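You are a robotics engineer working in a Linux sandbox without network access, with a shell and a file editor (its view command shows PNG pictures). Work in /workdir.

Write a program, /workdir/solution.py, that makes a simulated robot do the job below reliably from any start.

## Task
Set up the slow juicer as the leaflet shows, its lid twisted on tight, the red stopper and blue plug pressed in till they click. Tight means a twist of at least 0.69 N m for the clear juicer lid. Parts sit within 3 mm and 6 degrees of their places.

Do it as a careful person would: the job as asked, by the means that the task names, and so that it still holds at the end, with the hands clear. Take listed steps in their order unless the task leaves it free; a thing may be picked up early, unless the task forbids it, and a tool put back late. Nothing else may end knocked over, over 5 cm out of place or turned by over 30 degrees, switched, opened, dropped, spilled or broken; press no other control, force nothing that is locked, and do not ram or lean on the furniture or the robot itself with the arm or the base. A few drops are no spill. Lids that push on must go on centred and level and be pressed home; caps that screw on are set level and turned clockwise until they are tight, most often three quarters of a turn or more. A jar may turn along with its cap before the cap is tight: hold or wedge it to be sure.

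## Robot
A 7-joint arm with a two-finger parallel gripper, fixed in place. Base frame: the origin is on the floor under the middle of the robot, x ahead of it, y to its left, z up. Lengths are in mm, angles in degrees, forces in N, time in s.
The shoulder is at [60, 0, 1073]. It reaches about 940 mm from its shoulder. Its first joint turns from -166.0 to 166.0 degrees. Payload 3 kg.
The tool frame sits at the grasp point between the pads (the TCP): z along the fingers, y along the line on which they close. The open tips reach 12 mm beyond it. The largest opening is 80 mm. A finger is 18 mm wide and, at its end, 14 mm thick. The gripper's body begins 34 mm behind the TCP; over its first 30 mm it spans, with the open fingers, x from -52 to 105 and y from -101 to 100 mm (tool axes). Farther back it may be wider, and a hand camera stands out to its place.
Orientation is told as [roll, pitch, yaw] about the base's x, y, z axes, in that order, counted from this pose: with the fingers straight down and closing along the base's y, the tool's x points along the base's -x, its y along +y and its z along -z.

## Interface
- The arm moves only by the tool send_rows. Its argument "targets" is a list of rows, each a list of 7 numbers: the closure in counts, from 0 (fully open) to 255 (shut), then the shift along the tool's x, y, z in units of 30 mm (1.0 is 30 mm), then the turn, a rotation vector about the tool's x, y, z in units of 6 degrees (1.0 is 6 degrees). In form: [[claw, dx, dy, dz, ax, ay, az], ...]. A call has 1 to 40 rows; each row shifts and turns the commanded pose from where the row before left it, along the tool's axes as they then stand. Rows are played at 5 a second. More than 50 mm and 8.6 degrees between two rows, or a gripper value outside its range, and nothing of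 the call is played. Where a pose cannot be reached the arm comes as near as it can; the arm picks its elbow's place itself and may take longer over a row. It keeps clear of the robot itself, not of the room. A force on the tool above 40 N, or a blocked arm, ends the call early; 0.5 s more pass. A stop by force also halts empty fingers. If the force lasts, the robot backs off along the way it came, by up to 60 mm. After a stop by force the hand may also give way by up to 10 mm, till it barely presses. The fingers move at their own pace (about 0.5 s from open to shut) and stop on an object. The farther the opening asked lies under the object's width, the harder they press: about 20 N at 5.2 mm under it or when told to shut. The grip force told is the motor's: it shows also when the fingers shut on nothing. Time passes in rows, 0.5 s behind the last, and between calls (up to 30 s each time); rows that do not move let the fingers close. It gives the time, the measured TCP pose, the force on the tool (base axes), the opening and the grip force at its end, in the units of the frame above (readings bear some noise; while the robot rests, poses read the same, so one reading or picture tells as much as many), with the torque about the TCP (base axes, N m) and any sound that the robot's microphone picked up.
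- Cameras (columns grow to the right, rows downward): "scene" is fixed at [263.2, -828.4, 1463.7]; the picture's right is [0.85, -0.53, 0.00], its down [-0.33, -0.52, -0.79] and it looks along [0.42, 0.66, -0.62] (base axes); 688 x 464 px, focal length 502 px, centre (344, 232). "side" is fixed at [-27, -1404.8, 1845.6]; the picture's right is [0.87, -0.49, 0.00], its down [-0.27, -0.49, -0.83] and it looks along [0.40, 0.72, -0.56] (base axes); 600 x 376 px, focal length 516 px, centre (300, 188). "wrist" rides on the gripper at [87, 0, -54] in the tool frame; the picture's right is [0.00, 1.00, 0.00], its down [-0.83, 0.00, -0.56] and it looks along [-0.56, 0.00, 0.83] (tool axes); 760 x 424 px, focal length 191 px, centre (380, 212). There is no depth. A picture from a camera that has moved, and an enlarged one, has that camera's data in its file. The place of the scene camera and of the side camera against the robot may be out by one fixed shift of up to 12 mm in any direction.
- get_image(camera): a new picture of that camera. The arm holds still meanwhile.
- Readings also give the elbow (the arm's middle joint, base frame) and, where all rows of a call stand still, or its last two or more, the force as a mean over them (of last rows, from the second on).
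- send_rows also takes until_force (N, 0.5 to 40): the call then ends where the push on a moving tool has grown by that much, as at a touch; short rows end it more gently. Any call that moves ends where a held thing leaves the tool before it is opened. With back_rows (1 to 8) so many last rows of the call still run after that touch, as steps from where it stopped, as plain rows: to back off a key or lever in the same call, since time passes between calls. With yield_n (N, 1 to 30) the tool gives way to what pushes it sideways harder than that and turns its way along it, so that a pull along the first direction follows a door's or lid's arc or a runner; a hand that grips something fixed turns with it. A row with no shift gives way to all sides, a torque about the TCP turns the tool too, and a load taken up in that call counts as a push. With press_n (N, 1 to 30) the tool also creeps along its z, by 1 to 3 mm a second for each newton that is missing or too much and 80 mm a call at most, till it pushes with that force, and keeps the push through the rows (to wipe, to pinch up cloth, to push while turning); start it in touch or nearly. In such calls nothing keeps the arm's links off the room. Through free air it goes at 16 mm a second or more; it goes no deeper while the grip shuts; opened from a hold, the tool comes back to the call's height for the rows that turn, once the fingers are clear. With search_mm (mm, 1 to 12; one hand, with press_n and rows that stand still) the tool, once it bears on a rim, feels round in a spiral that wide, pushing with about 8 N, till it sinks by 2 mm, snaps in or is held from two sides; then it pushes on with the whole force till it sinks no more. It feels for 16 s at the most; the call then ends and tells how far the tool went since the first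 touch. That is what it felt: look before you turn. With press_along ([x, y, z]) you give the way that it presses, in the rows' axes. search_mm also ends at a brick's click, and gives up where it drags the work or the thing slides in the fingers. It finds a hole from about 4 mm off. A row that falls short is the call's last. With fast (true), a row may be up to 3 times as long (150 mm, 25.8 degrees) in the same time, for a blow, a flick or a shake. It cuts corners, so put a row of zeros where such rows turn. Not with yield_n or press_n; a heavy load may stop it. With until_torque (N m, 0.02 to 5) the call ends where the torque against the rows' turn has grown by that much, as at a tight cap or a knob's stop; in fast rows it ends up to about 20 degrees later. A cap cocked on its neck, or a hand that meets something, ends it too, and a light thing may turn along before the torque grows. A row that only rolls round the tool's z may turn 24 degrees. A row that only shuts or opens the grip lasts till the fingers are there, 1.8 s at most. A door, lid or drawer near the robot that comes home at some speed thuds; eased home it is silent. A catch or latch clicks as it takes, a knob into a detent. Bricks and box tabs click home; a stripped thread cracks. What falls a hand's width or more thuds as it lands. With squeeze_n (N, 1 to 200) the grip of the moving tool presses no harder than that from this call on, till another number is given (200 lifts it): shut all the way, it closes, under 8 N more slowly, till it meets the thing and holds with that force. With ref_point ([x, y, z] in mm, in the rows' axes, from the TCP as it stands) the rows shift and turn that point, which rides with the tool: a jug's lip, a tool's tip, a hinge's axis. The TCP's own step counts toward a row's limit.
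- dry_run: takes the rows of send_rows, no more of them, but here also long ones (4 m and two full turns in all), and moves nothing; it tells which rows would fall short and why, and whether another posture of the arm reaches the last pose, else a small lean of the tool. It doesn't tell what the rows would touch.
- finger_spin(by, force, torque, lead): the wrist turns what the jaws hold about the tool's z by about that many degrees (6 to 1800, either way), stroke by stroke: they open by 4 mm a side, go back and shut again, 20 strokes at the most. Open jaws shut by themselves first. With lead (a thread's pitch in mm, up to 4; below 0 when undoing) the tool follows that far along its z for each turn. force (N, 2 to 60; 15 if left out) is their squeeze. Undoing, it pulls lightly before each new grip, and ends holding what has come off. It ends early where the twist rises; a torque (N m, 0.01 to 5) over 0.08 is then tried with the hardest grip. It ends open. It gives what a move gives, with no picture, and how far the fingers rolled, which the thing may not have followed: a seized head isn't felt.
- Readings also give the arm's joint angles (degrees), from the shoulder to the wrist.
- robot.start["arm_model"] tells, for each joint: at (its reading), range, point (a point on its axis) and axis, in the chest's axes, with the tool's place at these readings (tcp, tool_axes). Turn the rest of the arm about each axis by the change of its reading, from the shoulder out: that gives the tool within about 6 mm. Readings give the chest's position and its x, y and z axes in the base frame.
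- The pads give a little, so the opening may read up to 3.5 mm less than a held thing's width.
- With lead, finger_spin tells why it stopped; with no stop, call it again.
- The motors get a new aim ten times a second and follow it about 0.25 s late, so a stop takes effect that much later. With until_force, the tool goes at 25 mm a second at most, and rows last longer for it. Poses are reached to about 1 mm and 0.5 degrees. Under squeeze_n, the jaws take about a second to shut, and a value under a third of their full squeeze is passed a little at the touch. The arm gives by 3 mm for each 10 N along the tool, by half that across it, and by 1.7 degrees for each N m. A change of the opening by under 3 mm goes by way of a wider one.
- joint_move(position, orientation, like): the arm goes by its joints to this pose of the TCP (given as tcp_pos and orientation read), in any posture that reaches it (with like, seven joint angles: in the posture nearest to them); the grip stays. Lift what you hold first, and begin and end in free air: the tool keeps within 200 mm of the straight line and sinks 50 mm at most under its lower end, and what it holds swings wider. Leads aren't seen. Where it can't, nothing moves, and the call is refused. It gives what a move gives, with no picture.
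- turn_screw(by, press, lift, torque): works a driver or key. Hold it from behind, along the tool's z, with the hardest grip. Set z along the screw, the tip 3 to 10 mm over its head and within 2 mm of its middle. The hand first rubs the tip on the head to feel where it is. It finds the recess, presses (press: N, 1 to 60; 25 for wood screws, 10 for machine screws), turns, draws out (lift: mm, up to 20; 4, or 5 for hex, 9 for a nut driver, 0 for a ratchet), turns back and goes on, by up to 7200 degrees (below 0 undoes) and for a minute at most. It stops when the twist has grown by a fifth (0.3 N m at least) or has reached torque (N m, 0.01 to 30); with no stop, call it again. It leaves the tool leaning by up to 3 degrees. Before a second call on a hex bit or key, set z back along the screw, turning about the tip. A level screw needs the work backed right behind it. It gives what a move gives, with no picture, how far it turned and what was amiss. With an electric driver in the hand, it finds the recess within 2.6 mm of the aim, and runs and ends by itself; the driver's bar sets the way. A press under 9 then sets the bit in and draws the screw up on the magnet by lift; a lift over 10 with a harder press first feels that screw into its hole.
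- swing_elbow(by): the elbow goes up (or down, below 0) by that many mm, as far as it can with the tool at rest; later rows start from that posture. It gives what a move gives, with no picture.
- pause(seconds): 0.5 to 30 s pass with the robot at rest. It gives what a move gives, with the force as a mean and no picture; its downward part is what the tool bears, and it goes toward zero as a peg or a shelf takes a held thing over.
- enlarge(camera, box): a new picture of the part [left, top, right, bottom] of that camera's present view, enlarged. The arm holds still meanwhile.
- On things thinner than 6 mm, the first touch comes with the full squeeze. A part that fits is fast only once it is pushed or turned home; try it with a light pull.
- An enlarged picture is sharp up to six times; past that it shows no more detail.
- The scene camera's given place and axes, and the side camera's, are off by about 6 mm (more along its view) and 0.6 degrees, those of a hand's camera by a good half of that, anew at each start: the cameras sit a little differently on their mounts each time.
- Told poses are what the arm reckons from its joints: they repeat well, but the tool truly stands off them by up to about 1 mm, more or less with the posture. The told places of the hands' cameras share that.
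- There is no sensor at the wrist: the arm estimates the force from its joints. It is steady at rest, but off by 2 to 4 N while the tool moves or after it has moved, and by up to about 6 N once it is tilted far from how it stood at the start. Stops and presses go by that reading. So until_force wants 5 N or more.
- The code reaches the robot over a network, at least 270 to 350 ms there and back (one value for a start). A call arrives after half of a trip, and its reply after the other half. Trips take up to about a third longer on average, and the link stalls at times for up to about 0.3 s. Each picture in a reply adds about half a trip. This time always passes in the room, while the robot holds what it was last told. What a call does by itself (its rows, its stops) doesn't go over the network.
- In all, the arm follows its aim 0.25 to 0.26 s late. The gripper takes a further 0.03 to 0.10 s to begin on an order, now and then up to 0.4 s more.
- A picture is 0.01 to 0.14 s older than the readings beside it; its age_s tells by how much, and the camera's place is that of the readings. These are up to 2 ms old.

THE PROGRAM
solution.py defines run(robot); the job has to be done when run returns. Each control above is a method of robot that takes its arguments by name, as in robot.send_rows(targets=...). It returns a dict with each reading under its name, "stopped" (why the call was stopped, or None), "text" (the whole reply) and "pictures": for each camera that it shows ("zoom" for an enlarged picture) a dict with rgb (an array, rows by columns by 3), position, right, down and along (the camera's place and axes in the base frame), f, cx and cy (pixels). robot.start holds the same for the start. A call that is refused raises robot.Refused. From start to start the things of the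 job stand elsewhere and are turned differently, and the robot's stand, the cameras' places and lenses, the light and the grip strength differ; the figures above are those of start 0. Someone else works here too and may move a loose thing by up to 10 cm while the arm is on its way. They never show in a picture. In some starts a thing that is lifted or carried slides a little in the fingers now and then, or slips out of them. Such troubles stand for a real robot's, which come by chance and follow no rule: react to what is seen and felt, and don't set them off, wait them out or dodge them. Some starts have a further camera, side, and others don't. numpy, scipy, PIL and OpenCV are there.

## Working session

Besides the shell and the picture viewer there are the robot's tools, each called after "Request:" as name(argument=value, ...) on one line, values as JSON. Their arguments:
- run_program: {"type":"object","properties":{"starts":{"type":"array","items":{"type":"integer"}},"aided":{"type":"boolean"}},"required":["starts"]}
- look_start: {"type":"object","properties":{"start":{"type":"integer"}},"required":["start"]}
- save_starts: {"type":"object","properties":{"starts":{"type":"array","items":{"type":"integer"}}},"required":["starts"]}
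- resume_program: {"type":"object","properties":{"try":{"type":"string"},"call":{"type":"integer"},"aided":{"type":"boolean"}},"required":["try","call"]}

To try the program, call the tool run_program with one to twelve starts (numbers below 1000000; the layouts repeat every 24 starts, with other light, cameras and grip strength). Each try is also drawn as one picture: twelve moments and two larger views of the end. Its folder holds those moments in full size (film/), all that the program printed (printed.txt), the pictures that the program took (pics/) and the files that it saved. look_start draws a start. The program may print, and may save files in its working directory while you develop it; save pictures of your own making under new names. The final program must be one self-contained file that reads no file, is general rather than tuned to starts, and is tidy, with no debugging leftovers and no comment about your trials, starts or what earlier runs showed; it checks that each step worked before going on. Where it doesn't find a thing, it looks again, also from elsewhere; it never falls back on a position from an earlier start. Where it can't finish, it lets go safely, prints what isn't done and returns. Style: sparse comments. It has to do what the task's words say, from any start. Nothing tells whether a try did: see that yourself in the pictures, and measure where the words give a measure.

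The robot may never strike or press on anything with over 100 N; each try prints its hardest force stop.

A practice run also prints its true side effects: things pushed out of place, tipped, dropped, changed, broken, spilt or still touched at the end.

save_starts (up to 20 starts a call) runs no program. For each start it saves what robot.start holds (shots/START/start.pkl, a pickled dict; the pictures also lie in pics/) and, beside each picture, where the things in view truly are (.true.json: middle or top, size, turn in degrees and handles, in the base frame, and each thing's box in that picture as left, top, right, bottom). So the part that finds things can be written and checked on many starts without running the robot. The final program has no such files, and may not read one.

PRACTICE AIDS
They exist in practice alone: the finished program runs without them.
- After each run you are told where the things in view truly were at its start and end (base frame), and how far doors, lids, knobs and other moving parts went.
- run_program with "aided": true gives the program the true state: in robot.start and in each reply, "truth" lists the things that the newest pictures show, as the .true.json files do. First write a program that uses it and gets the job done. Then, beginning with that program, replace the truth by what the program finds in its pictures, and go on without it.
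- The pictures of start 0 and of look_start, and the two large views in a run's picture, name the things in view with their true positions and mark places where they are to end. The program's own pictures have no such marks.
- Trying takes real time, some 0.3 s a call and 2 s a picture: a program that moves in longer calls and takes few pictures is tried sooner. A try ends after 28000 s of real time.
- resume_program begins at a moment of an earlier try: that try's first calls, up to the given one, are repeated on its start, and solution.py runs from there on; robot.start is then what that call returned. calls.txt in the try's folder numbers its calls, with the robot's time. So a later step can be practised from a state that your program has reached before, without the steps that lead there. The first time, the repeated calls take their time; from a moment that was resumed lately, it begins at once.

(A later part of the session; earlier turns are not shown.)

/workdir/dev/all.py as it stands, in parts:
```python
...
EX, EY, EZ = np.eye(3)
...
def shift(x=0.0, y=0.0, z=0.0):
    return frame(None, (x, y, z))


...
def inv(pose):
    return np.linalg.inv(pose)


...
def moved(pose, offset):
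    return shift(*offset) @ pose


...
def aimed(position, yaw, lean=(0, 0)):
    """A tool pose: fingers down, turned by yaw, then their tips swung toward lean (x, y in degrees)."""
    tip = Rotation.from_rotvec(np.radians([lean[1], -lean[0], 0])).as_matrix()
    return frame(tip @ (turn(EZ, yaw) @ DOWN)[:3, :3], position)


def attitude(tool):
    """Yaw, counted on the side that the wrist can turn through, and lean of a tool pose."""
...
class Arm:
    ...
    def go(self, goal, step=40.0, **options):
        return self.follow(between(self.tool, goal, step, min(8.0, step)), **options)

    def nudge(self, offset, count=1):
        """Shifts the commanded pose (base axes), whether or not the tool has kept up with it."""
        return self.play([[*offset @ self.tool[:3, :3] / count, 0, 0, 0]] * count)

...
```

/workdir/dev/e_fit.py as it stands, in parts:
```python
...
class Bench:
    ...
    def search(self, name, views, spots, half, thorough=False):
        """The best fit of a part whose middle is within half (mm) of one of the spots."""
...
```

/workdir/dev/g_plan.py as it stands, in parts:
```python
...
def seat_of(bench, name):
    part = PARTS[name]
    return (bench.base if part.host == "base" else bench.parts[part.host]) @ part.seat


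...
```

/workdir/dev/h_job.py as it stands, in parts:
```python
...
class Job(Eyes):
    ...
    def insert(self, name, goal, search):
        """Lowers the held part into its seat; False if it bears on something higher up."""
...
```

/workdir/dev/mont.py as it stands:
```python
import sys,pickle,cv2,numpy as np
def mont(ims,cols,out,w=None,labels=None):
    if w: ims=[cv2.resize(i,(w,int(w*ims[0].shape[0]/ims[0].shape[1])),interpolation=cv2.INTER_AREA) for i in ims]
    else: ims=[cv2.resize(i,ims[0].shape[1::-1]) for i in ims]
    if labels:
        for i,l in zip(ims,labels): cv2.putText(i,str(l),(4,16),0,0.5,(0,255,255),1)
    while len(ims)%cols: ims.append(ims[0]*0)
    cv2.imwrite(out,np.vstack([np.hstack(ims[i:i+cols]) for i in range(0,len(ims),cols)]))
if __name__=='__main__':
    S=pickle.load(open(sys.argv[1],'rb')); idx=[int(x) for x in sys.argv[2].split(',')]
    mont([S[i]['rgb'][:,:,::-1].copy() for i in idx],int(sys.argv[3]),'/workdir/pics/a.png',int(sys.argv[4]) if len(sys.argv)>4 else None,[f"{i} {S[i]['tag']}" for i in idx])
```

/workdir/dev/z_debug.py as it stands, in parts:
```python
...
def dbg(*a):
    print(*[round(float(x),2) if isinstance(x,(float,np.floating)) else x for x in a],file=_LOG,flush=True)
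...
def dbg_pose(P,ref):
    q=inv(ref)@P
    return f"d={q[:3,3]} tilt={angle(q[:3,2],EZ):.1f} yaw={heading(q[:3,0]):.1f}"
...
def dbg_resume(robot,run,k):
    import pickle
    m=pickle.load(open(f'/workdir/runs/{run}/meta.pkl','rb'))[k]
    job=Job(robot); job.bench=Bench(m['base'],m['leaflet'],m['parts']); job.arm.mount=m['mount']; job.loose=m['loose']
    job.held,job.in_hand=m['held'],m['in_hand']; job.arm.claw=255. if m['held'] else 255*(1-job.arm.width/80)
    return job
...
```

```bash
cd /workdir; grep -n "MOVE plug" runs/015_start4/log.txt | head -1; awk '/MOVE plug/{c++} c==1' runs/015_start4/log.txt | grep -v "check" | tail -22 | sed 's/  */ /g; s/mean force.*//' | cut -c1-150; ls runs/015_start4/*plug_* runs/015_start0/*plug_*|head -12; python3 - <<'E'
import sys,glob,cv2
sys.path.insert(0,'dev')
from mont import mont
fs=sorted(glob.glob('runs/015_start4/*plug_*'))[:2]+sorted(glob.glob('runs/015_start0/*plug_seated*'))[-1:]+sorted(glob.glob('runs/015_start0/*plug_hover*'))[:1]
mont([cv2.imread(f) for f in fs],2,'pics/a.png',700,fs)
E
```

```text
243:MOVE plug True 2.79 10.0 42 t 244.9
 . 266.0 p [603.6, 312.5, 912.0] F [0.5, 0.7, 3.5] T [0.02, 0.1, 0.04] w 22.6 27.6 | 
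 . 267.0 p [603.4, 312.4, 910.9] F [0.4, -0.3, 5.0] T [-0.12, 0.12, 0.1] w 22.6 26.8 | 
 . 268.0 p [603.7, 312.6, 910.2] F [0.8, -0.7, 5.8] T [-0.02, 0.04, 0.16] w 22.6 27.2 | 
 . 269.0 p [603.2, 312.9, 909.7] F [2.6, -1.8, 7.4] T [0.02, -0.02, 0.04] w 22.6 26.6 | 
 . 270.1 p [602.8, 313.2, 909.6] F [2.4, -1.7, 7.6] T [-0.11, 0.02, 0.16] w 22.6 27.6 | 
 . 271.1 p [602.4, 313.6, 908.3] F [1.7, -3.4, 8.2] T [-0.27, 0.0, 0.15] w 22.6 26.7 | 
 . 272.1 p [602.0, 314.3, 907.6] F [3.8, -4.4, 10.9] T [-0.3, 0.05, 0.26] w 22.6 27.2 | 
 . 273.1 p [601.5, 314.8, 905.7] F [4.2, -4.4, 8.9] T [-0.24, -0.05, 0.2] w 22.6 27.1 | 
 . 274.2 p [601.1, 315.2, 905.6] F [4.4, -5.8, 10.2] T [-0.2, -0.09, 0.08] w 22.6 26.8 | heard: snap
 click 7 snap 1.55 3.4 [ 3.9 -6.5 6.7]
 . 275.7 p [601.2, 315.1, 905.6] F [-0.2, -0.3, 4.2] T [-0.18, -0.12, 0.1] w 22.6 26.6 | 
 . 276.9 p [601.1, 315.2, 904.1] F [-0.3, 0.8, 1.5] T [-0.08, 0.17, 0.04] w 31.6 0.1 | 
 . 278.5 p [595.2, 321.1, 948.3] F [0.5, 0.9, -0.2] T [0.0, 0.07, -0.08] w 31.6 0.1 | 
 seated plug 1.17 [1.] d=[-0.2 1.1 1.4] tilt=6.3 yaw=0.0
 view v033_plug_seated # 43
 seated again plug 1.17 1.18 d=[-0.2 1.1 1.4] tilt=6.3 yaw=0.0
 . 283.2 p [532.8, 242.2, 1092.7] F [-0.6, 0.9, 1.2] T [-0.25, -0.02, -0.01] w 31.6 0.2 | 
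 travel err d=[ 0. 0. -0.7] tilt=0.1 yaw=0.4 strain 0.0 elbow [-4.9 9.4 -0.8] [-3.7, -4.3, 30.2, 119.6, 2.5, 64.1, -19.7]
 . 285.6 p [425.4, 348.0, 1091.6] F [-0.1, 0.9, 1.3] T [-0.03, -0.07, 0.18] w 31.6 0.1 | 
 travel err d=[0.5 0.8 0.4] tilt=0.1 yaw=-0.3 strain 0.0 elbow [-23.3 26. -1.6] [4.2, -10.5, 37.6, 124.8, 7.0, 63.7, -7.3]
locate pusher [0.46] d=[ 343.1 -112.6 -0.9] tilt=2.8 yaw=-0.0
 view v034_review # 44
runs/015_start0/v030_plug_hover.jpg
runs/015_start0/v031_plug_hover.jpg
runs/015_start0/v032_plug_hover.jpg
runs/015_start0/v035_plug_hover.jpg
runs/015_start0/v036_plug_seated.jpg
runs/015_start4/v032_plug_hover.jpg
runs/015_start4/v033_plug_seated.jpg
runs/015_start4/v037_plug_hover.jpg
runs/015_start4/v038_plug_hover.jpg
runs/015_start4/v039_plug_hover.jpg
runs/015_start4/v040_plug_seated.jpg
```

View /workdir/pics/a.png

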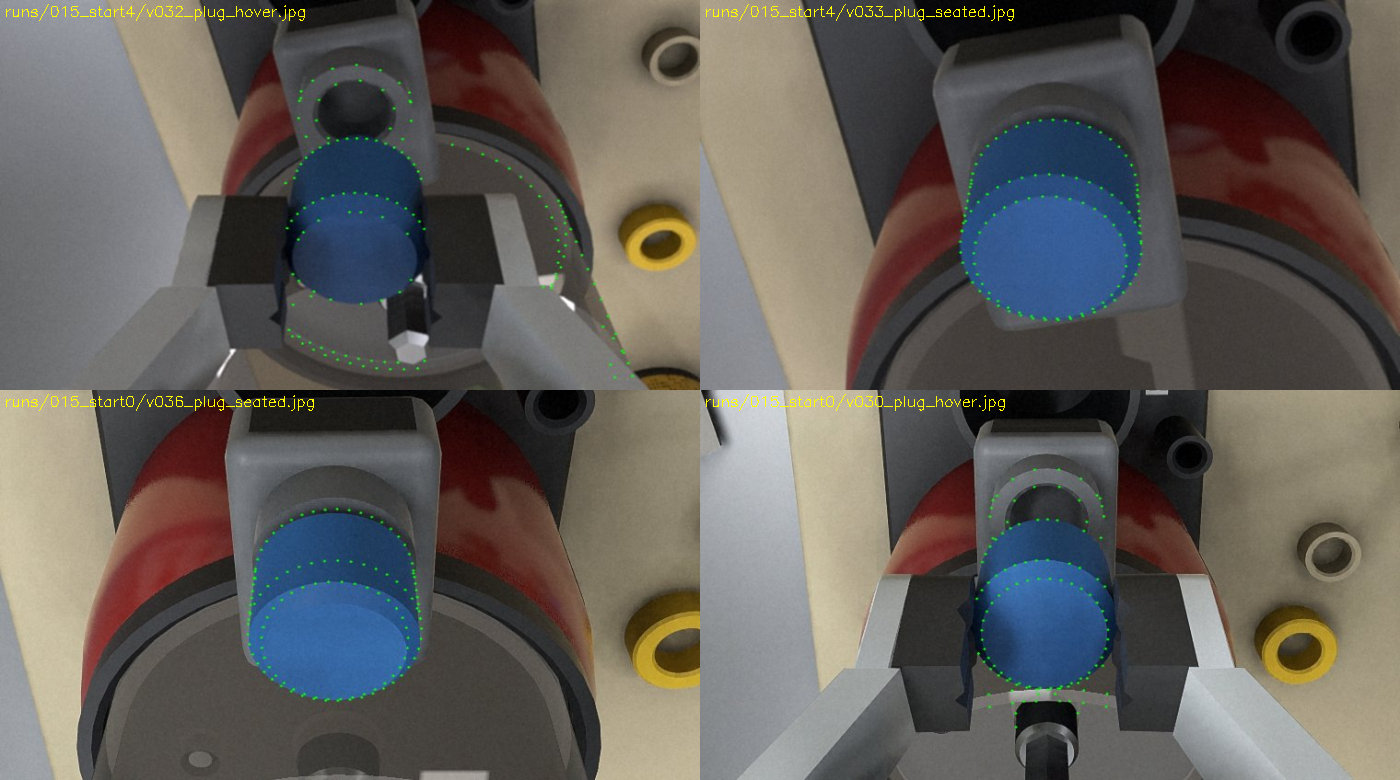

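```bash
cd /workdir/dev; cat > c.py <<'E'
import sys,glob,re,pickle
run=glob.glob(f'/workdir/runs/{sys.argv[1]}*')[0]; meta=pickle.load(open(run+'/meta.pkl','rb'))
calls=[l.split() for l in open(run+'/calls.txt')]; calls=[c for c in calls if c[0].isdigit()]
zooms=[c for c in calls if c[-1]=='enlarge']
for l in open(run+'/log.txt'):
    m=re.match(r'  view (\S+) # (\d+)',l)
    if m and re.search(sys.argv[2],m.group(1)): print(m.group(1),'look',m.group(2),'call',zooms[int(m.group(2))][:2])
E
python3 c.py 015_start0 'plug|brush' | head -14
cat > x1.py <<'E'
def tr(robot):
    r=robot.get_image(camera='wrist'); o=[]
    for t in r['truth']:
        if any(k in t['name'] for k in ('plug','drum')): o.append(f"{t['name'].split()[-1]} {t['centre']} t{t['tilt']}")
    return ' '.join(o)
def run(robot):
    global dbg_reply
    dbg_reply=lambda a,r:None
    job=dbg_resume(robot,'015_start0',LOOK); arm=job.arm; B=job.bench.base; ex=B[:3,0]
    goal=seat_of(job.bench,'plug'); end=goal@inv(job.in_hand)
    end=aimed(end[:3,3],*attitude(arm.tool))
    dbg(dbg_pose(arm.tool@job.in_hand,goal), 'tip z', (inv(job.in_hand)@shift(z=12))[2,3], tr(robot))
    for ratio in (0,0.3,0.6):
        arm.go(moved(end,14*EZ),5); arm.go(moved(end,7*EZ),2); rest=arm.force; tot=np.zeros(3); dbg('ratio',ratio)
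        for k in range(12):
            v=-1.2*EZ-ex*1.2*ratio*(k>0); tot+=v; arm.nudge(v); off=B[:3,:3].T@(arm.tool-end)[:3,3]
            dbg(k,B[:3,:3].T@(arm.force-rest),off,arm.heard,tr(robot))
            if arm.heard or off[2]<-1: break
        arm.nudge(-tot,5)
        if arm.heard: break
    dbg(tr(robot))
E
```

```text
v028_plug look 38 call ['121', '261.7']
v029_plug look 39 call ['123', '263.7']
v030_plug_hover look 40 call ['129', '273.5']
v031_plug_hover look 41 call ['144', '291.7']
v032_plug_hover look 42 call ['158', '308.9']
v033_plug look 45 call ['179', '349.2']
v034_plug look 46 call ['181', '351.4']
v035_plug_hover look 47 call ['187', '362.1']
v036_plug_seated look 48 call ['201', '378.9']
v070_brush look 93 call ['364', '751.3']
v071_brush look 94 call ['366', '753.4']
v072_brush_hover look 95 call ['372', '764.5']
v073_brush_seated look 96 call ['378', '775.6']
v074_brush look 98 call ['382', '786.0']
```

```bash
cd /workdir && ls dev runs && wc -l dev/*.py && cat dev/b.sh && cat dev/x1.py
```

```text
dev:
a_geom.py
all.py
b.sh
b_shape.py
c.py
c_models.py
cal0.pkl
calib0.py
d_view.py
e1.py
e2.py
e3.py
e_fit.py
f_arm.old
f_arm.py
g_plan.old
g_plan.py
h_job.old
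h_job.py
leaf.pkl
lib0.py
m.py
mk.sh
mont.py
o1.txt
o2.txt
s.py
t10.py
t11.py
t12.py
t13.py
t14.py
t15.py
t16.py
t17.py
t18.py
t19.py
t2.py
t20.py
t3.py
t4.py
t5.py
t6.py
t7.py
t8.py
t9.py
x1.py
x2.py
x3.py
z_debug.py

runs:
002_start0
003_start0
004_start0
005_start1
005_start15
005_start18
005_start3
006_start4
007_start4
008_start4
009_start4
010_start4
011_start4
012_start4
013_start4
014_start4
015_start0
015_start4
    85 dev/a_geom.py
  1671 dev/all.py
   218 dev/b_shape.py
     7 dev/c.py
    69 dev/c_models.py
    18 dev/calib0.py
   131 dev/d_view.py
    16 dev/e1.py
    21 dev/e2.py
    28 dev/e3.py
   280 dev/e_fit.py
   143 dev/f_arm.py
   319 dev/g_plan.py
   426 dev/h_job.py
    53 dev/lib0.py
     9 dev/m.py
    11 dev/mont.py
    32 dev/s.py
    12 dev/t10.py
    15 dev/t11.py
    18 dev/t12.py
    16 dev/t13.py
    27 dev/t14.py
    18 dev/t15.py
     6 dev/t16.py
    10 dev/t17.py
    11 dev/t18.py
    23 dev/t19.py
    10 dev/t2.py
    21 dev/t20.py
    33 dev/t3.py
    31 dev/t4.py
    49 dev/t5.py
    38 dev/t6.py
    11 dev/t7.py
     5 dev/t8.py
     8 dev/t9.py
    21 dev/x1.py
    18 dev/x2.py
     5 dev/x3.py
    37 dev/z_debug.py
  3980 total
#!/bin/sh
cd /workdir/dev
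cat a_geom.py b_shape.py c_models.py d_view.py e_fit.py f_arm.py g_plan.py h_job.py > all.py
if [ "$1" = clean ]; then grep -v '#D$' all.py > ../solution.py; else cat all.py z_debug.py "$@" > ../solution.py; fi
python3 -c "import ast;ast.parse(open('/workdir/solution.py').read())"
def tr(robot):
    r=robot.get_image(camera='wrist'); o=[]
    for t in r['truth']:
        if any(k in t['name'] for k in ('plug','drum')): o.append(f"{t['name'].split()[-1]} {t['centre']} t{t['tilt']}")
    return ' '.join(o)
def run(robot):
    global dbg_reply
    dbg_reply=lambda a,r:None
    job=dbg_resume(robot,'015_start0',LOOK); arm=job.arm; B=job.bench.base; ex=B[:3,0]
    goal=seat_of(job.bench,'plug'); end=goal@inv(job.in_hand)
    end=aimed(end[:3,3],*attitude(arm.tool))
    dbg(dbg_pose(arm.tool@job.in_hand,goal), 'tip z', (inv(job.in_hand)@shift(z=12))[2,3], tr(robot))
    for ratio in (0,0.3,0.6):
        arm.go(moved(end,14*EZ),5); arm.go(moved(end,7*EZ),2); rest=arm.force; tot=np.zeros(3); dbg('ratio',ratio)
        for k in range(12):
            v=-1.2*EZ-ex*1.2*ratio*(k>0); tot+=v; arm.nudge(v); off=B[:3,:3].T@(arm.tool-end)[:3,3]
            dbg(k,B[:3,:3].T@(arm.force-rest),off,arm.heard,tr(robot))
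            if arm.heard or off[2]<-1: break
        arm.nudge(-tot,5)
        if arm.heard: break
    dbg(tr(robot))
```

```bash
cd /workdir && cat dev/h_job.py
```

```text
# ---------------------------------------------------------------- the job

FINDING_ORDER = ["brush", "hopper", "sieve", "strainer", "auger", "seal", "plug", "stopper", "wiper", "lid", "drum",
                 "pulp beaker", "pusher", "juice beaker"]
LID_TRAVEL, LID_TORQUES = 2.3, (0.95, 0.85, 0.75, 0.75)


class Trouble(Exception):
    """A step did not go as planned."""


def facing(point, distance, yaw, lean=(0, 0), off=15):
    """A tool pose whose camera sees a point from a distance, off degrees from the way of the fingers."""
    tool = aimed((0, 0, 0), yaw, lean)
    ray = np.array([-np.sin(np.radians(off)), 0, np.cos(np.radians(off))])
    return moved(tool, point - tool[:3, :3] @ (distance * ray + MOUNT[:3, 3]))


def around(shape, pose, margin):
    cloud = apply(pose, shape.hull)
    return (cloud[:, None] + margin * np.vstack([np.eye(3), -np.eye(3)])).reshape(-1, 3)


def mismatch(shape, a, b):
    """How many mm and degrees two poses of a shape differ by; a round shape's spin does not count."""
    spin = abs(wrap(heading((inv(a) @ b)[:3, 0]), shape.period)) if shape.period else 0
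    return norm(apply(a, shape.middle) - apply(b, shape.middle)), max(angle(a[:3, 2], b[:3, 2]), spin)


class Eyes:
    """Moves the hand about the bench and keeps track of what is where."""

    def __init__(self, robot):
        self.robot, self.arm, self.bench = robot, Arm(robot), None
        self.loose, self.held, self.in_hand = list(PARTS), None, None
        self.last_seen, self.clues = {}, []

    def look(self, points=None):
        view = self.arm.look(points)
        view.hand = [(hand_shape(self.arm.width), self.arm.tool)]
        dbg_meta(self, view)  #D
        return view

    def look_wide(self):
        view = View(self.robot.get_image(camera="wrist")["pictures"]["wrist"], self.arm.tool, self.arm.mount)
        view.screens = view.hand = [(hand_shape(self.arm.width), self.arm.tool)]
        return view

    def travel(self, goal):
        load = self.held and (SHAPES[self.held], self.in_hand)
        arrived = self.arm.follow(plan_route(self.arm.tool, goal, Room(self.bench, self.held), self.arm.width, load))
        dbg("  travel err", dbg_pose(self.arm.tool, goal), "strain", float(strain(goal)), "elbow", np.array(self.arm.reply["elbow"]) - posture(self.arm.tool)[5], self.arm.reply["joint angles"])  #D
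        if not arrived or norm(self.arm.tool[:3, 3] - goal[:3, 3]) > 8:
            raise Trouble("the arm did not get where it was sent")

    def overlook(self, x, y=-100, height=330, yaw=0):
        """A picture of the bench from above a place in the base's frame."""
        base = self.bench.base
        self.travel(within_reach(aimed(apply(base, (np.clip(x, -430, 430), y, height)), heading(base[:3, 1]) + yaw), 22))
        self.arm.straighten()
        return self.look()

    def spot_base(self):
        """A first pose of the base, from the start's pictures or else from a look round."""
        pictures = self.robot.start["pictures"]
        sets = [View(pictures["wrist"])], [View(p) for camera, p in pictures.items() if camera != "wrist"]
        for views in sets:
            yield find_base(views), sets[0] + sets[1]
        for way in (0, 45, -45):
            self.arm.go(aimed(apply(turn(EZ, way), (450, 0, 100)) + SHOULDER, way))
            views = [self.look_wide()]
            yield find_base(views), views

    def learn_bench(self):
        """Finds the base and calibrates the hand camera on it."""
        for fit, wide in self.spot_base():
            dbg("base guess", fit and fit.score)  #D
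            if fit is None or fit.score < 0.25:
                continue
            self.bench = Bench(fit.pose, find_leaflet(fit.pose, wide).pose)
            outward, views = heading(fit.pose[:3, 3] - SHOULDER), []
            for yaw, distance, off in ((-95, 300, 12), (0, 260, 35), (95, 300, 12), (180, 300, 4)):
                self.travel(within_reach(facing(apply(fit.pose, 60 * EZ), distance, outward + yaw, off=off), 22))
                views.append(self.look(around(BASE, fit.pose, 10)))
            base, mount = calibrate(fit.pose, MOUNT, views)
            dbg("base", base[:3, 3], heading(base[:3, 0]), "mount", mount[:3, 3], Fit(BASE, base, views, 1.5).scores)  #D
            if Fit(BASE, base, views, 1.5).score > 0.33:
                self.bench.base, self.arm.mount = base, mount
                return views
        raise Trouble("the motor base was not found")

    def survey(self):
        views = []
        for x in (-400, -200, 0, 200, 400):
            views.append(self.overlook(x))
            if x == 200:
                fit = find_leaflet(self.bench.base, [self.look_wide()])
                if fit.score > 0.3:
                    self.bench.leaflet = fit.pose
                dbg("leaflet", fit.score, dbg_pose(fit.pose, self.bench.base))  #D
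        return views

    def locate(self, name, views, centre=None, half=150, needed=0.55):
        """Searches the pictures for a loose part, near a centre or everywhere, and notes its place."""
        shape, bench, usual = SHAPES[name], self.bench, PARTS[name].usual
        if centre is None:
            spots = apply(bench.base, [(x, y, 0) for x in range(-500, 501, 100) for y in range(-220, 200, 100)])
        else:
            spots = centre + grid(half - 50, 100)
        fits = [bench.search(name, views, spots, 50)]
        if name == "brush":
            fits.append(Fit(shape, bench.base @ BRUSH_STAND, views, 3, STANDING))
        if max((f.score for f in fits if f), default=0) < 0.8 * usual:
            fits.append(bench.search(name, views, spots, 50, thorough=True))
        best = max((f for f in fits if f), key=lambda f: f.score * (1 if f.pose[2, 2] > 0.7 else 0.8), default=None)
        dbg("locate", name, [f and round(f.score, 2) for f in fits], best and dbg_pose(best.pose, bench.base))  #D
        if best is None or best.score < needed * usual:
            return False
        bench.parts[name] = best.pose
        return True

    def find_all(self, views):
        for name in FINDING_ORDER:
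            if name not in self.bench.parts:
                self.locate(name, views)
        for v in views[-5:]: dbg_view("survey", v, self.bench.things())  #D

    def lose(self, name, spot, clues=()):
        self.bench.parts.pop(name, None)
        self.last_seen[name], self.clues = spot, list(clues)

    def find(self, name):
        """Looks for a part whose place is not known: near where it was, then everywhere, then from elsewhere."""
        spot, views = self.last_seen.pop(name, None), self.clues
        self.clues = []
        if spot is not None:
            x = self.bench.local(spot)[0]
            views += [self.overlook(x - 90), self.overlook(x + 90)]
            if self.locate(name, views, spot, needed=0.75):
                return
        views += self.survey()
        if self.locate(name, views, needed=0.7):
            return
        views += [self.overlook(x, -60, 300, 80 * np.sign(x)) for x in (400, 150, -150, -400)]
        if not self.locate(name, views):
            raise Trouble(f"the {name} was not found")

    def review(self, name):
        """Looks over a part's surroundings and notes what has been moved since it was last seen."""
        bench = self.bench
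        x = bench.local(bench.parts[name][:3, 3])[0]
        views, doubtful = [self.overlook(x)], {}
        for other in self.loose:
            if other in bench.parts and abs(bench.local(bench.parts[other][:3, 3])[0] - x) < 280:
                pose, belief = bench.parts[other], STANDING if other == "brush" else None
                fit = Fit(SHAPES[other], pose, bench.screen(views, other), 3, belief)
                dbg("    check", other, fit.score / PARTS[other].usual, fit.seen[0])  #D
                if fit.seen[0] > 0.6 and (fit.score < 0.6 * PARTS[other].usual
                                          or mismatch(SHAPES[other], fit.pose, pose)[0] > 8):
                    doubtful[other] = pose
        if doubtful:
            views.append(self.overlook(x - 150 * np.sign(x)))
            for other, pose in doubtful.items():
                if not self.locate(other, views, pose[:3, 3], needed=0.7):
                    dbg("  not found again", other)  #D
            dbg_view("review", views[0], bench.things())  #D

    def confirm(self, name, views, reach):
        """Refines a loose part's pose, if the newest picture bears it out."""
        shape, pose = SHAPES[name], self.bench.parts[name]
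        standing = name == "brush" and mismatch(shape, pose, self.bench.base @ BRUSH_STAND)[0] < 8
        fit = Fit(shape, pose, self.bench.screen(views, name), reach, STANDING if standing else None)
        dbg("  confirm", name, fit.scores / PARTS[name].usual, fit.seen, dbg_pose(fit.pose, pose)); dbg_view(name, views[-1], [(shape, fit.pose)])  #D
        if fit.seen[-1] > 0.25 and fit.scores[-1] < 0.62 * PARTS[name].usual:
            self.lose(name, pose[:3, 3], views[-1:])
            raise Trouble(f"the {name} is not where it was")
        self.bench.parts[name] = fit.pose
        if max(mismatch(shape, fit.pose, pose)) > 8:
            raise Trouble(f"the {name} has shifted")

    def see_in_hand(self, view, width):
        """Notes how the held part lies in the fingers, which it may have slid in."""
        shape, tool = SHAPES[self.held], self.arm.tool
        pose, views = tool @ self.in_hand, self.bench.screen([view], self.held)
        lever = tool[:3, 3] - apply(pose, shape.middle)
        kept = Fit(shape, pose, views, 3, springs([2, 0.5, 2], [2, 4, 2], tool[:3, :3], lever))
        offsets, options = grid(18, 2)[:, [0, 2, 1]] @ tool[:3, :3].T, []
        for tilt in range(-36, 37, 4):
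            option = tool @ turn(EY, tilt) @ self.in_hand
            scores = rough_scores(shape, option, offsets, views, 1.5)
            options.append((scores.max(), moved(option, offsets[scores.argmax()])))
        fits = [Fit(shape, option, views, 3, springs([5, 0.7, 5], [3, 8, 3], tool[:3, :3], lever))
                for _, option in sorted(options, key=lambda o: -o[0])[:3]]
        slid = max(fits, key=lambda f: f.score)
        best = slid if slid.score > 1.15 * kept.score + 0.03 else kept
        dbg("  in hand", kept.score, slid.score, best.seen, "tool", inv(tool)[:3, :3] @ (best.pose - pose)[:3, 3], dbg_pose(best.pose, pose), "SLID" * (best is slid))  #D
        self.in_hand = inv(tool) @ best.pose

    def see_host(self, name, view):
        """The small shift of a part's host against its noted pose, as seen from close by."""
        host, bench = PARTS[name].host, self.bench
        shape, pose = (BASE, bench.base) if host == "base" else (SHAPES[host], bench.parts[host])
        bench.screen([view], host, name, also=[(SHAPES[name], self.arm.tool @ self.in_hand)])
        fit = Fit(shape, pose, [view], 2, springs([0.6, 0.6, 0.1], [0.1, 0.1, 0.3]))
        dbg("  host", fit.score, fit.seen, dbg_pose(fit.pose, pose)); dbg_view(name + " hover", view, [(shape, fit.pose), (SHAPES[name], self.arm.tool @ self.in_hand)])  #D
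        return fit.pose @ inv(pose)

    def see_seated(self, name, seat):
        """True if a part sits in its seat; its pose is noted as seen."""
        shape, bench = SHAPES[name], self.bench
        views = bench.screen([self.look(around(shape, seat, 14))], name)
        fit = Fit(shape, seat, views, 3, springs(5, 5))
        mm, degrees = mismatch(shape, fit.pose, seat)
        dbg("  seated", name, fit.score / PARTS[name].usual, fit.seen, dbg_pose(fit.pose, seat)); dbg_view(name + " seated", views[0], [(shape, fit.pose)])  #D
        if mm > 2.5 or degrees > 4.5 or fit.score < 0.8 * PARTS[name].usual:
            leans = [np.eye(4)] + [turn(axis, tilt) for axis in ring(1, 8) for tilt in (8, 18)]
            offsets, options = np.vstack([grid(8, 4) + z * EZ for z in range(0, PARTS[name].entry + 6, 3)]), []
            for lean in leans:
                scores = rough_scores(shape, seat @ lean, offsets, views, 2.0)
                options.append((scores.max(), moved(seat @ lean, offsets[scores.argmax()])))
            other = max((Fit(shape, pose, views, 4) for _, pose in sorted(options, key=lambda o: -o[0])[:4]),
                        key=lambda f: f.score)
            fit = other if other.score > 1.15 * fit.score else fit
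            mm, degrees = mismatch(shape, fit.pose, seat)
            dbg("  seated again", name, fit.score / PARTS[name].usual, other.score / PARTS[name].usual, dbg_pose(fit.pose, seat))  #D
        if fit.seen[0] > 0.25 and fit.score < 0.45 * PARTS[name].usual:
            self.lose(name, seat[:3, 3], views)
            return False
        if mm > 3.2 or degrees > 6:
            bench.parts[name] = fit.pose
            return False
        spin = heading((inv(seat) @ fit.pose)[:3, 0]) if shape.period else 0
        bench.parts[name] = moved(seat, (fit.pose - seat)[:3, 3] * [1, 1, 0]) @ turn(EZ, spin)
        return True


class Job(Eyes):
    """Takes the parts one by one and seats them."""

    def check_grip(self, width):
        if self.arm.width < max(width - 6, 1.2):
            name, self.held = self.held, None
            self.lose(name, self.arm.tool[:3, 3])
            raise Trouble(f"the {name} is not in the fingers")

    def take(self, move):
        name, arm, bench, hold = move.name, self.arm, self.bench, move.hold
        shape, back = SHAPES[name], hold.pose @ shift(z=-45)
        near = bench.parts[name] @ back
        arm.set_claw(move.opening)
        self.travel(within_reach(moved(near, max(BOARD + 150 - near[2, 3], 40) * EZ)))
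        views = [self.look(around(shape, bench.parts[name], 40))]
        self.confirm(name, views, 4)
        self.travel(bench.parts[name] @ back)
        views.append(self.look(around(shape, bench.parts[name], 10)))
        self.confirm(name, views, 3)
        grasp = bench.parts[name] @ hold.pose
        bench.failed[name] = [*bench.failed.get(name, ()), grasp]
        arm.go(grasp @ shift(z=-30))
        if arm.feel(grasp, 5, 9, 2.5) > 3.5:
            raise Trouble(f"the fingers did not get round the {name}")
        dbg("  grasp err", dbg_pose(arm.tool, grasp))  #D
        self.in_hand = inv(arm.tool) @ bench.parts[name]
        self.in_hand = shift(y=-(self.in_hand @ hold.pose)[1, 3]) @ self.in_hand
        arm.grip(0)
        if abs(arm.width - hold.width + 1) > 4 or arm.width < 1.2:
            arm.grip(move.opening)
            raise Trouble(f"the fingers did not close well on the {name}")
        self.held = name
        bench.failed[name].pop()
        arm.go(moved(arm.tool, 35 * EZ), 12)
        self.check_grip(hold.width)

    def hover(self, move):
        """Brings the held part over its goal, which is chosen anew if the part has slid."""
        name, arm, bench, shape = move.name, self.arm, self.bench, SHAPES[move.name]
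        for _ in range(4):
            above = moved(move.goal, (PARTS[name].entry * move.final + 15) * EZ)
            try:
                self.travel(above @ inv(self.in_hand))
            finally:
                self.check_grip(move.hold.width)
            view = self.look(np.vstack([around(shape, above, 14), around(shape, move.goal, 15)]))
            self.see_in_hand(view, move.hold.width)
            mm, degrees = mismatch(shape, arm.tool @ self.in_hand, above)
            if mm < 4 and degrees < 4:
                return move, self.see_host(name, view) @ move.goal if move.final else move.goal
            hold = Hold(inv(self.in_hand), move.hold.width)
            again = plan_drop(bench, name, hold, None if move.final else [move.goal])
            move = again if again.name else self.way_to_park(hold)
        raise Trouble(f"the {name} does not stay put in the fingers")

    def way_to_park(self, hold):
        spots = open_spots(self.bench, self.held)
        move = plan_drop(self.bench, self.held, hold, spots)
        if not move.name:
            move = plan_drop(self.bench, self.held, hold, laid_down(self.held, spots))
        if not move.name:
            carried = (self.arm.tool @ self.in_hand)[:3, :3]
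            low = (SHAPES[self.held].hull @ carried.T)[:, 2].min()
            move = Move(0, self.held, hold, 80, frame(carried, spots[0][:3, 3] - low * EZ))
        return move

    def insert(self, name, goal, search):
        """Lowers the held part into its seat; False if it bears on something higher up."""
        arm, end = self.arm, goal @ inv(self.in_hand)
        arm.go(moved(end, (PARTS[name].entry + 4) * EZ), 10)
        left = arm.feel(moved(end, -4 * EZ), 2, 7, 5.8) - 4
        dbg("  down", dbg_pose(arm.tool @ self.in_hand, goal))  #D
        if left > 2.2 and search and arm.width > 1.2:
            arm.play([np.zeros(6)] * 10, press_n=12, search_mm=4, press_along=[float(v) for v in -arm.tool[2, :3]])
            left = arm.feel(moved(arm.tool, (end[2, 3] - 4 - arm.tool[2, 3]) * EZ), 2, 7, 5.8) - 4
            dbg("  searched", dbg_pose(arm.tool @ self.in_hand, goal))  #D
        return left < 2.2

    def click_in(self, name, goal):
        """Presses a stopper home, pushing toward the drum as well so that the drum does not tip."""
        arm, end = self.arm, goal @ inv(self.in_hand)
        inward, pushed = unit((self.bench.parts["drum"] - goal)[:3, 3] * [1, 1, 0]), np.zeros(3)
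        arm.go(moved(end, 14 * EZ), 5)
        arm.go(moved(end, 7 * EZ), 2)
        start, rest, arm.heard = arm.tool[:3, 3], arm.force, ""
        for step in range(20):
            offset = -1.2 * EZ + 1.2 * inward * (step > 1)
            pushed += offset
            going = arm.nudge(offset)
            off, push = (arm.tool - end)[:3, 3], arm.force - rest
            if not going or "snap" in arm.heard or norm(push) > 26 or off[2] < -2 or off @ inward > 4.5:
                break
        dbg("  click", step, arm.heard, off[2], off @ inward, push)  #D
        arm.nudge(arm.tool[:3, 3] - start - pushed, 3)
        return "snap" in arm.heard or abs(off[2]) < 1.2 and push[2] > 12

    def release(self, width):
        arm, name = self.arm, self.held
        self.bench.parts[name], self.held = arm.tool @ self.in_hand, None
        arm.grip(width + 8)
        arm.go(arm.tool @ shift(z=-45), 12)

    def put(self, move):
        """Carries out the second half of a move; True if the part now sits in its seat."""
        name, arm = move.name, self.arm
        for attempt in range(4):
            move, goal = self.hover(move)
            if not move.final:
                arm.feel(moved(goal @ inv(self.in_hand), -4 * EZ), 2, 6, 9)
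                break
            done = self.click_in(name, goal) if PARTS[name].floor else self.insert(name, goal, attempt or name == "brush")
            self.check_grip(move.hold.width)
            if done:
                break
            arm.go(moved(arm.tool, (goal[2, 3] + PARTS[name].entry + 15 - (arm.tool @ self.in_hand)[2, 3]) * EZ), 5)
            if attempt == 2:
                move = self.way_to_park(Hold(inv(self.in_hand), move.hold.width))
        self.check_grip(move.hold.width)
        self.release(move.hold.width)
        if not move.final or not self.see_seated(name, move.goal):
            return False
        if PARTS[name].floor:
            self.see_seated("drum", self.bench.parts["drum"])
        return True

    def tighten_lid(self):
        """Turns the lid clockwise by its chute until the wrist feels the twist asked for."""
        arm, lid = self.arm, self.bench.parts["lid"]
        grasp = aimed(apply(lid, 78 * EZ), heading(lid[:3, 3] - SHOULDER) + 165)
        arm.set_claw(66)
        for torque in LID_TORQUES:
            self.travel(grasp @ shift(z=-45))
            if arm.feel(grasp, 5, 9, 2.5) > 3.5:
                raise Trouble("the fingers did not get round the lid's chute")
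            arm.grip(0)
            arm.nudge(-1.5 * EZ)
            before, rest = arm.tool, arm.reply["torque"][2]
            arm.play([(0, 0, 0.1, 0, 0, 5)] * 40, until_torque=torque)
            tight = "torque" in str(arm.reply["stopped"])
            dbg("  twist", torque, tight, wrap(heading(before[:3, 0]) - heading(arm.tool[:3, 0]) - 150) + 150, arm.reply["torque"][2] - rest, arm.heard)  #D
            arm.grip(66)
            arm.go(arm.tool @ shift(z=-45), 12)
            if tight:
                return self.see_seated("lid", moved(lid, -LID_TRAVEL * EZ))
        raise Trouble("the lid does not get tight")

    def recover(self):
        """Frees the hand after a step has failed."""
        arm = self.arm
        if self.held:
            with contextlib.suppress(Trouble):
                self.put(self.way_to_park(Hold(inv(self.in_hand), arm.width + 1)))
        if not self.held and arm.tool[2, 3] < BOARD + 280:
            arm.go(arm.tool @ shift(z=-35), 10, until_force=15)

    def install(self, name):
        reason, reviewed = "too many tries", False
        for _ in range(12):
            try:
                if name not in self.bench.parts:
                    self.find(name)
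                if not reviewed:
                    self.review(name)
                move = plan_next(self.bench, name, self.loose)
                dbg("MOVE", move.name, move.final, move.cost, move.name and angle(move.hold.pose[:3, 2], -EZ), move.opening, "t", _N[0])  #D
                if not move.name:
                    self.lose(name, self.bench.parts[name][:3, 3])
                    raise Trouble(f"the hand cannot get at the {name}")
                self.take(move)
                if self.put(move) and (name != "lid" or self.tighten_lid()):
                    self.loose.remove(name)
                    return
            except (Trouble, self.robot.Refused) as trouble:
                reason = str(trouble)
                dbg("TROUBLE", reason, "t", _N[0])  #D
                self.recover()
        raise Trouble(reason)


def run(robot):
    job = Job(robot)
    try:
        job.find_all(job.learn_bench() + job.survey())
        for name in PARTS:
            job.install(name)
        job.overlook(0)
        print("The juicer is set up.")
    except (Trouble, robot.Refused) as trouble:
        print(f"Stopped, as {trouble}. Not done: {', '.join(job.loose) or 'moving the hand clear'}.")
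```

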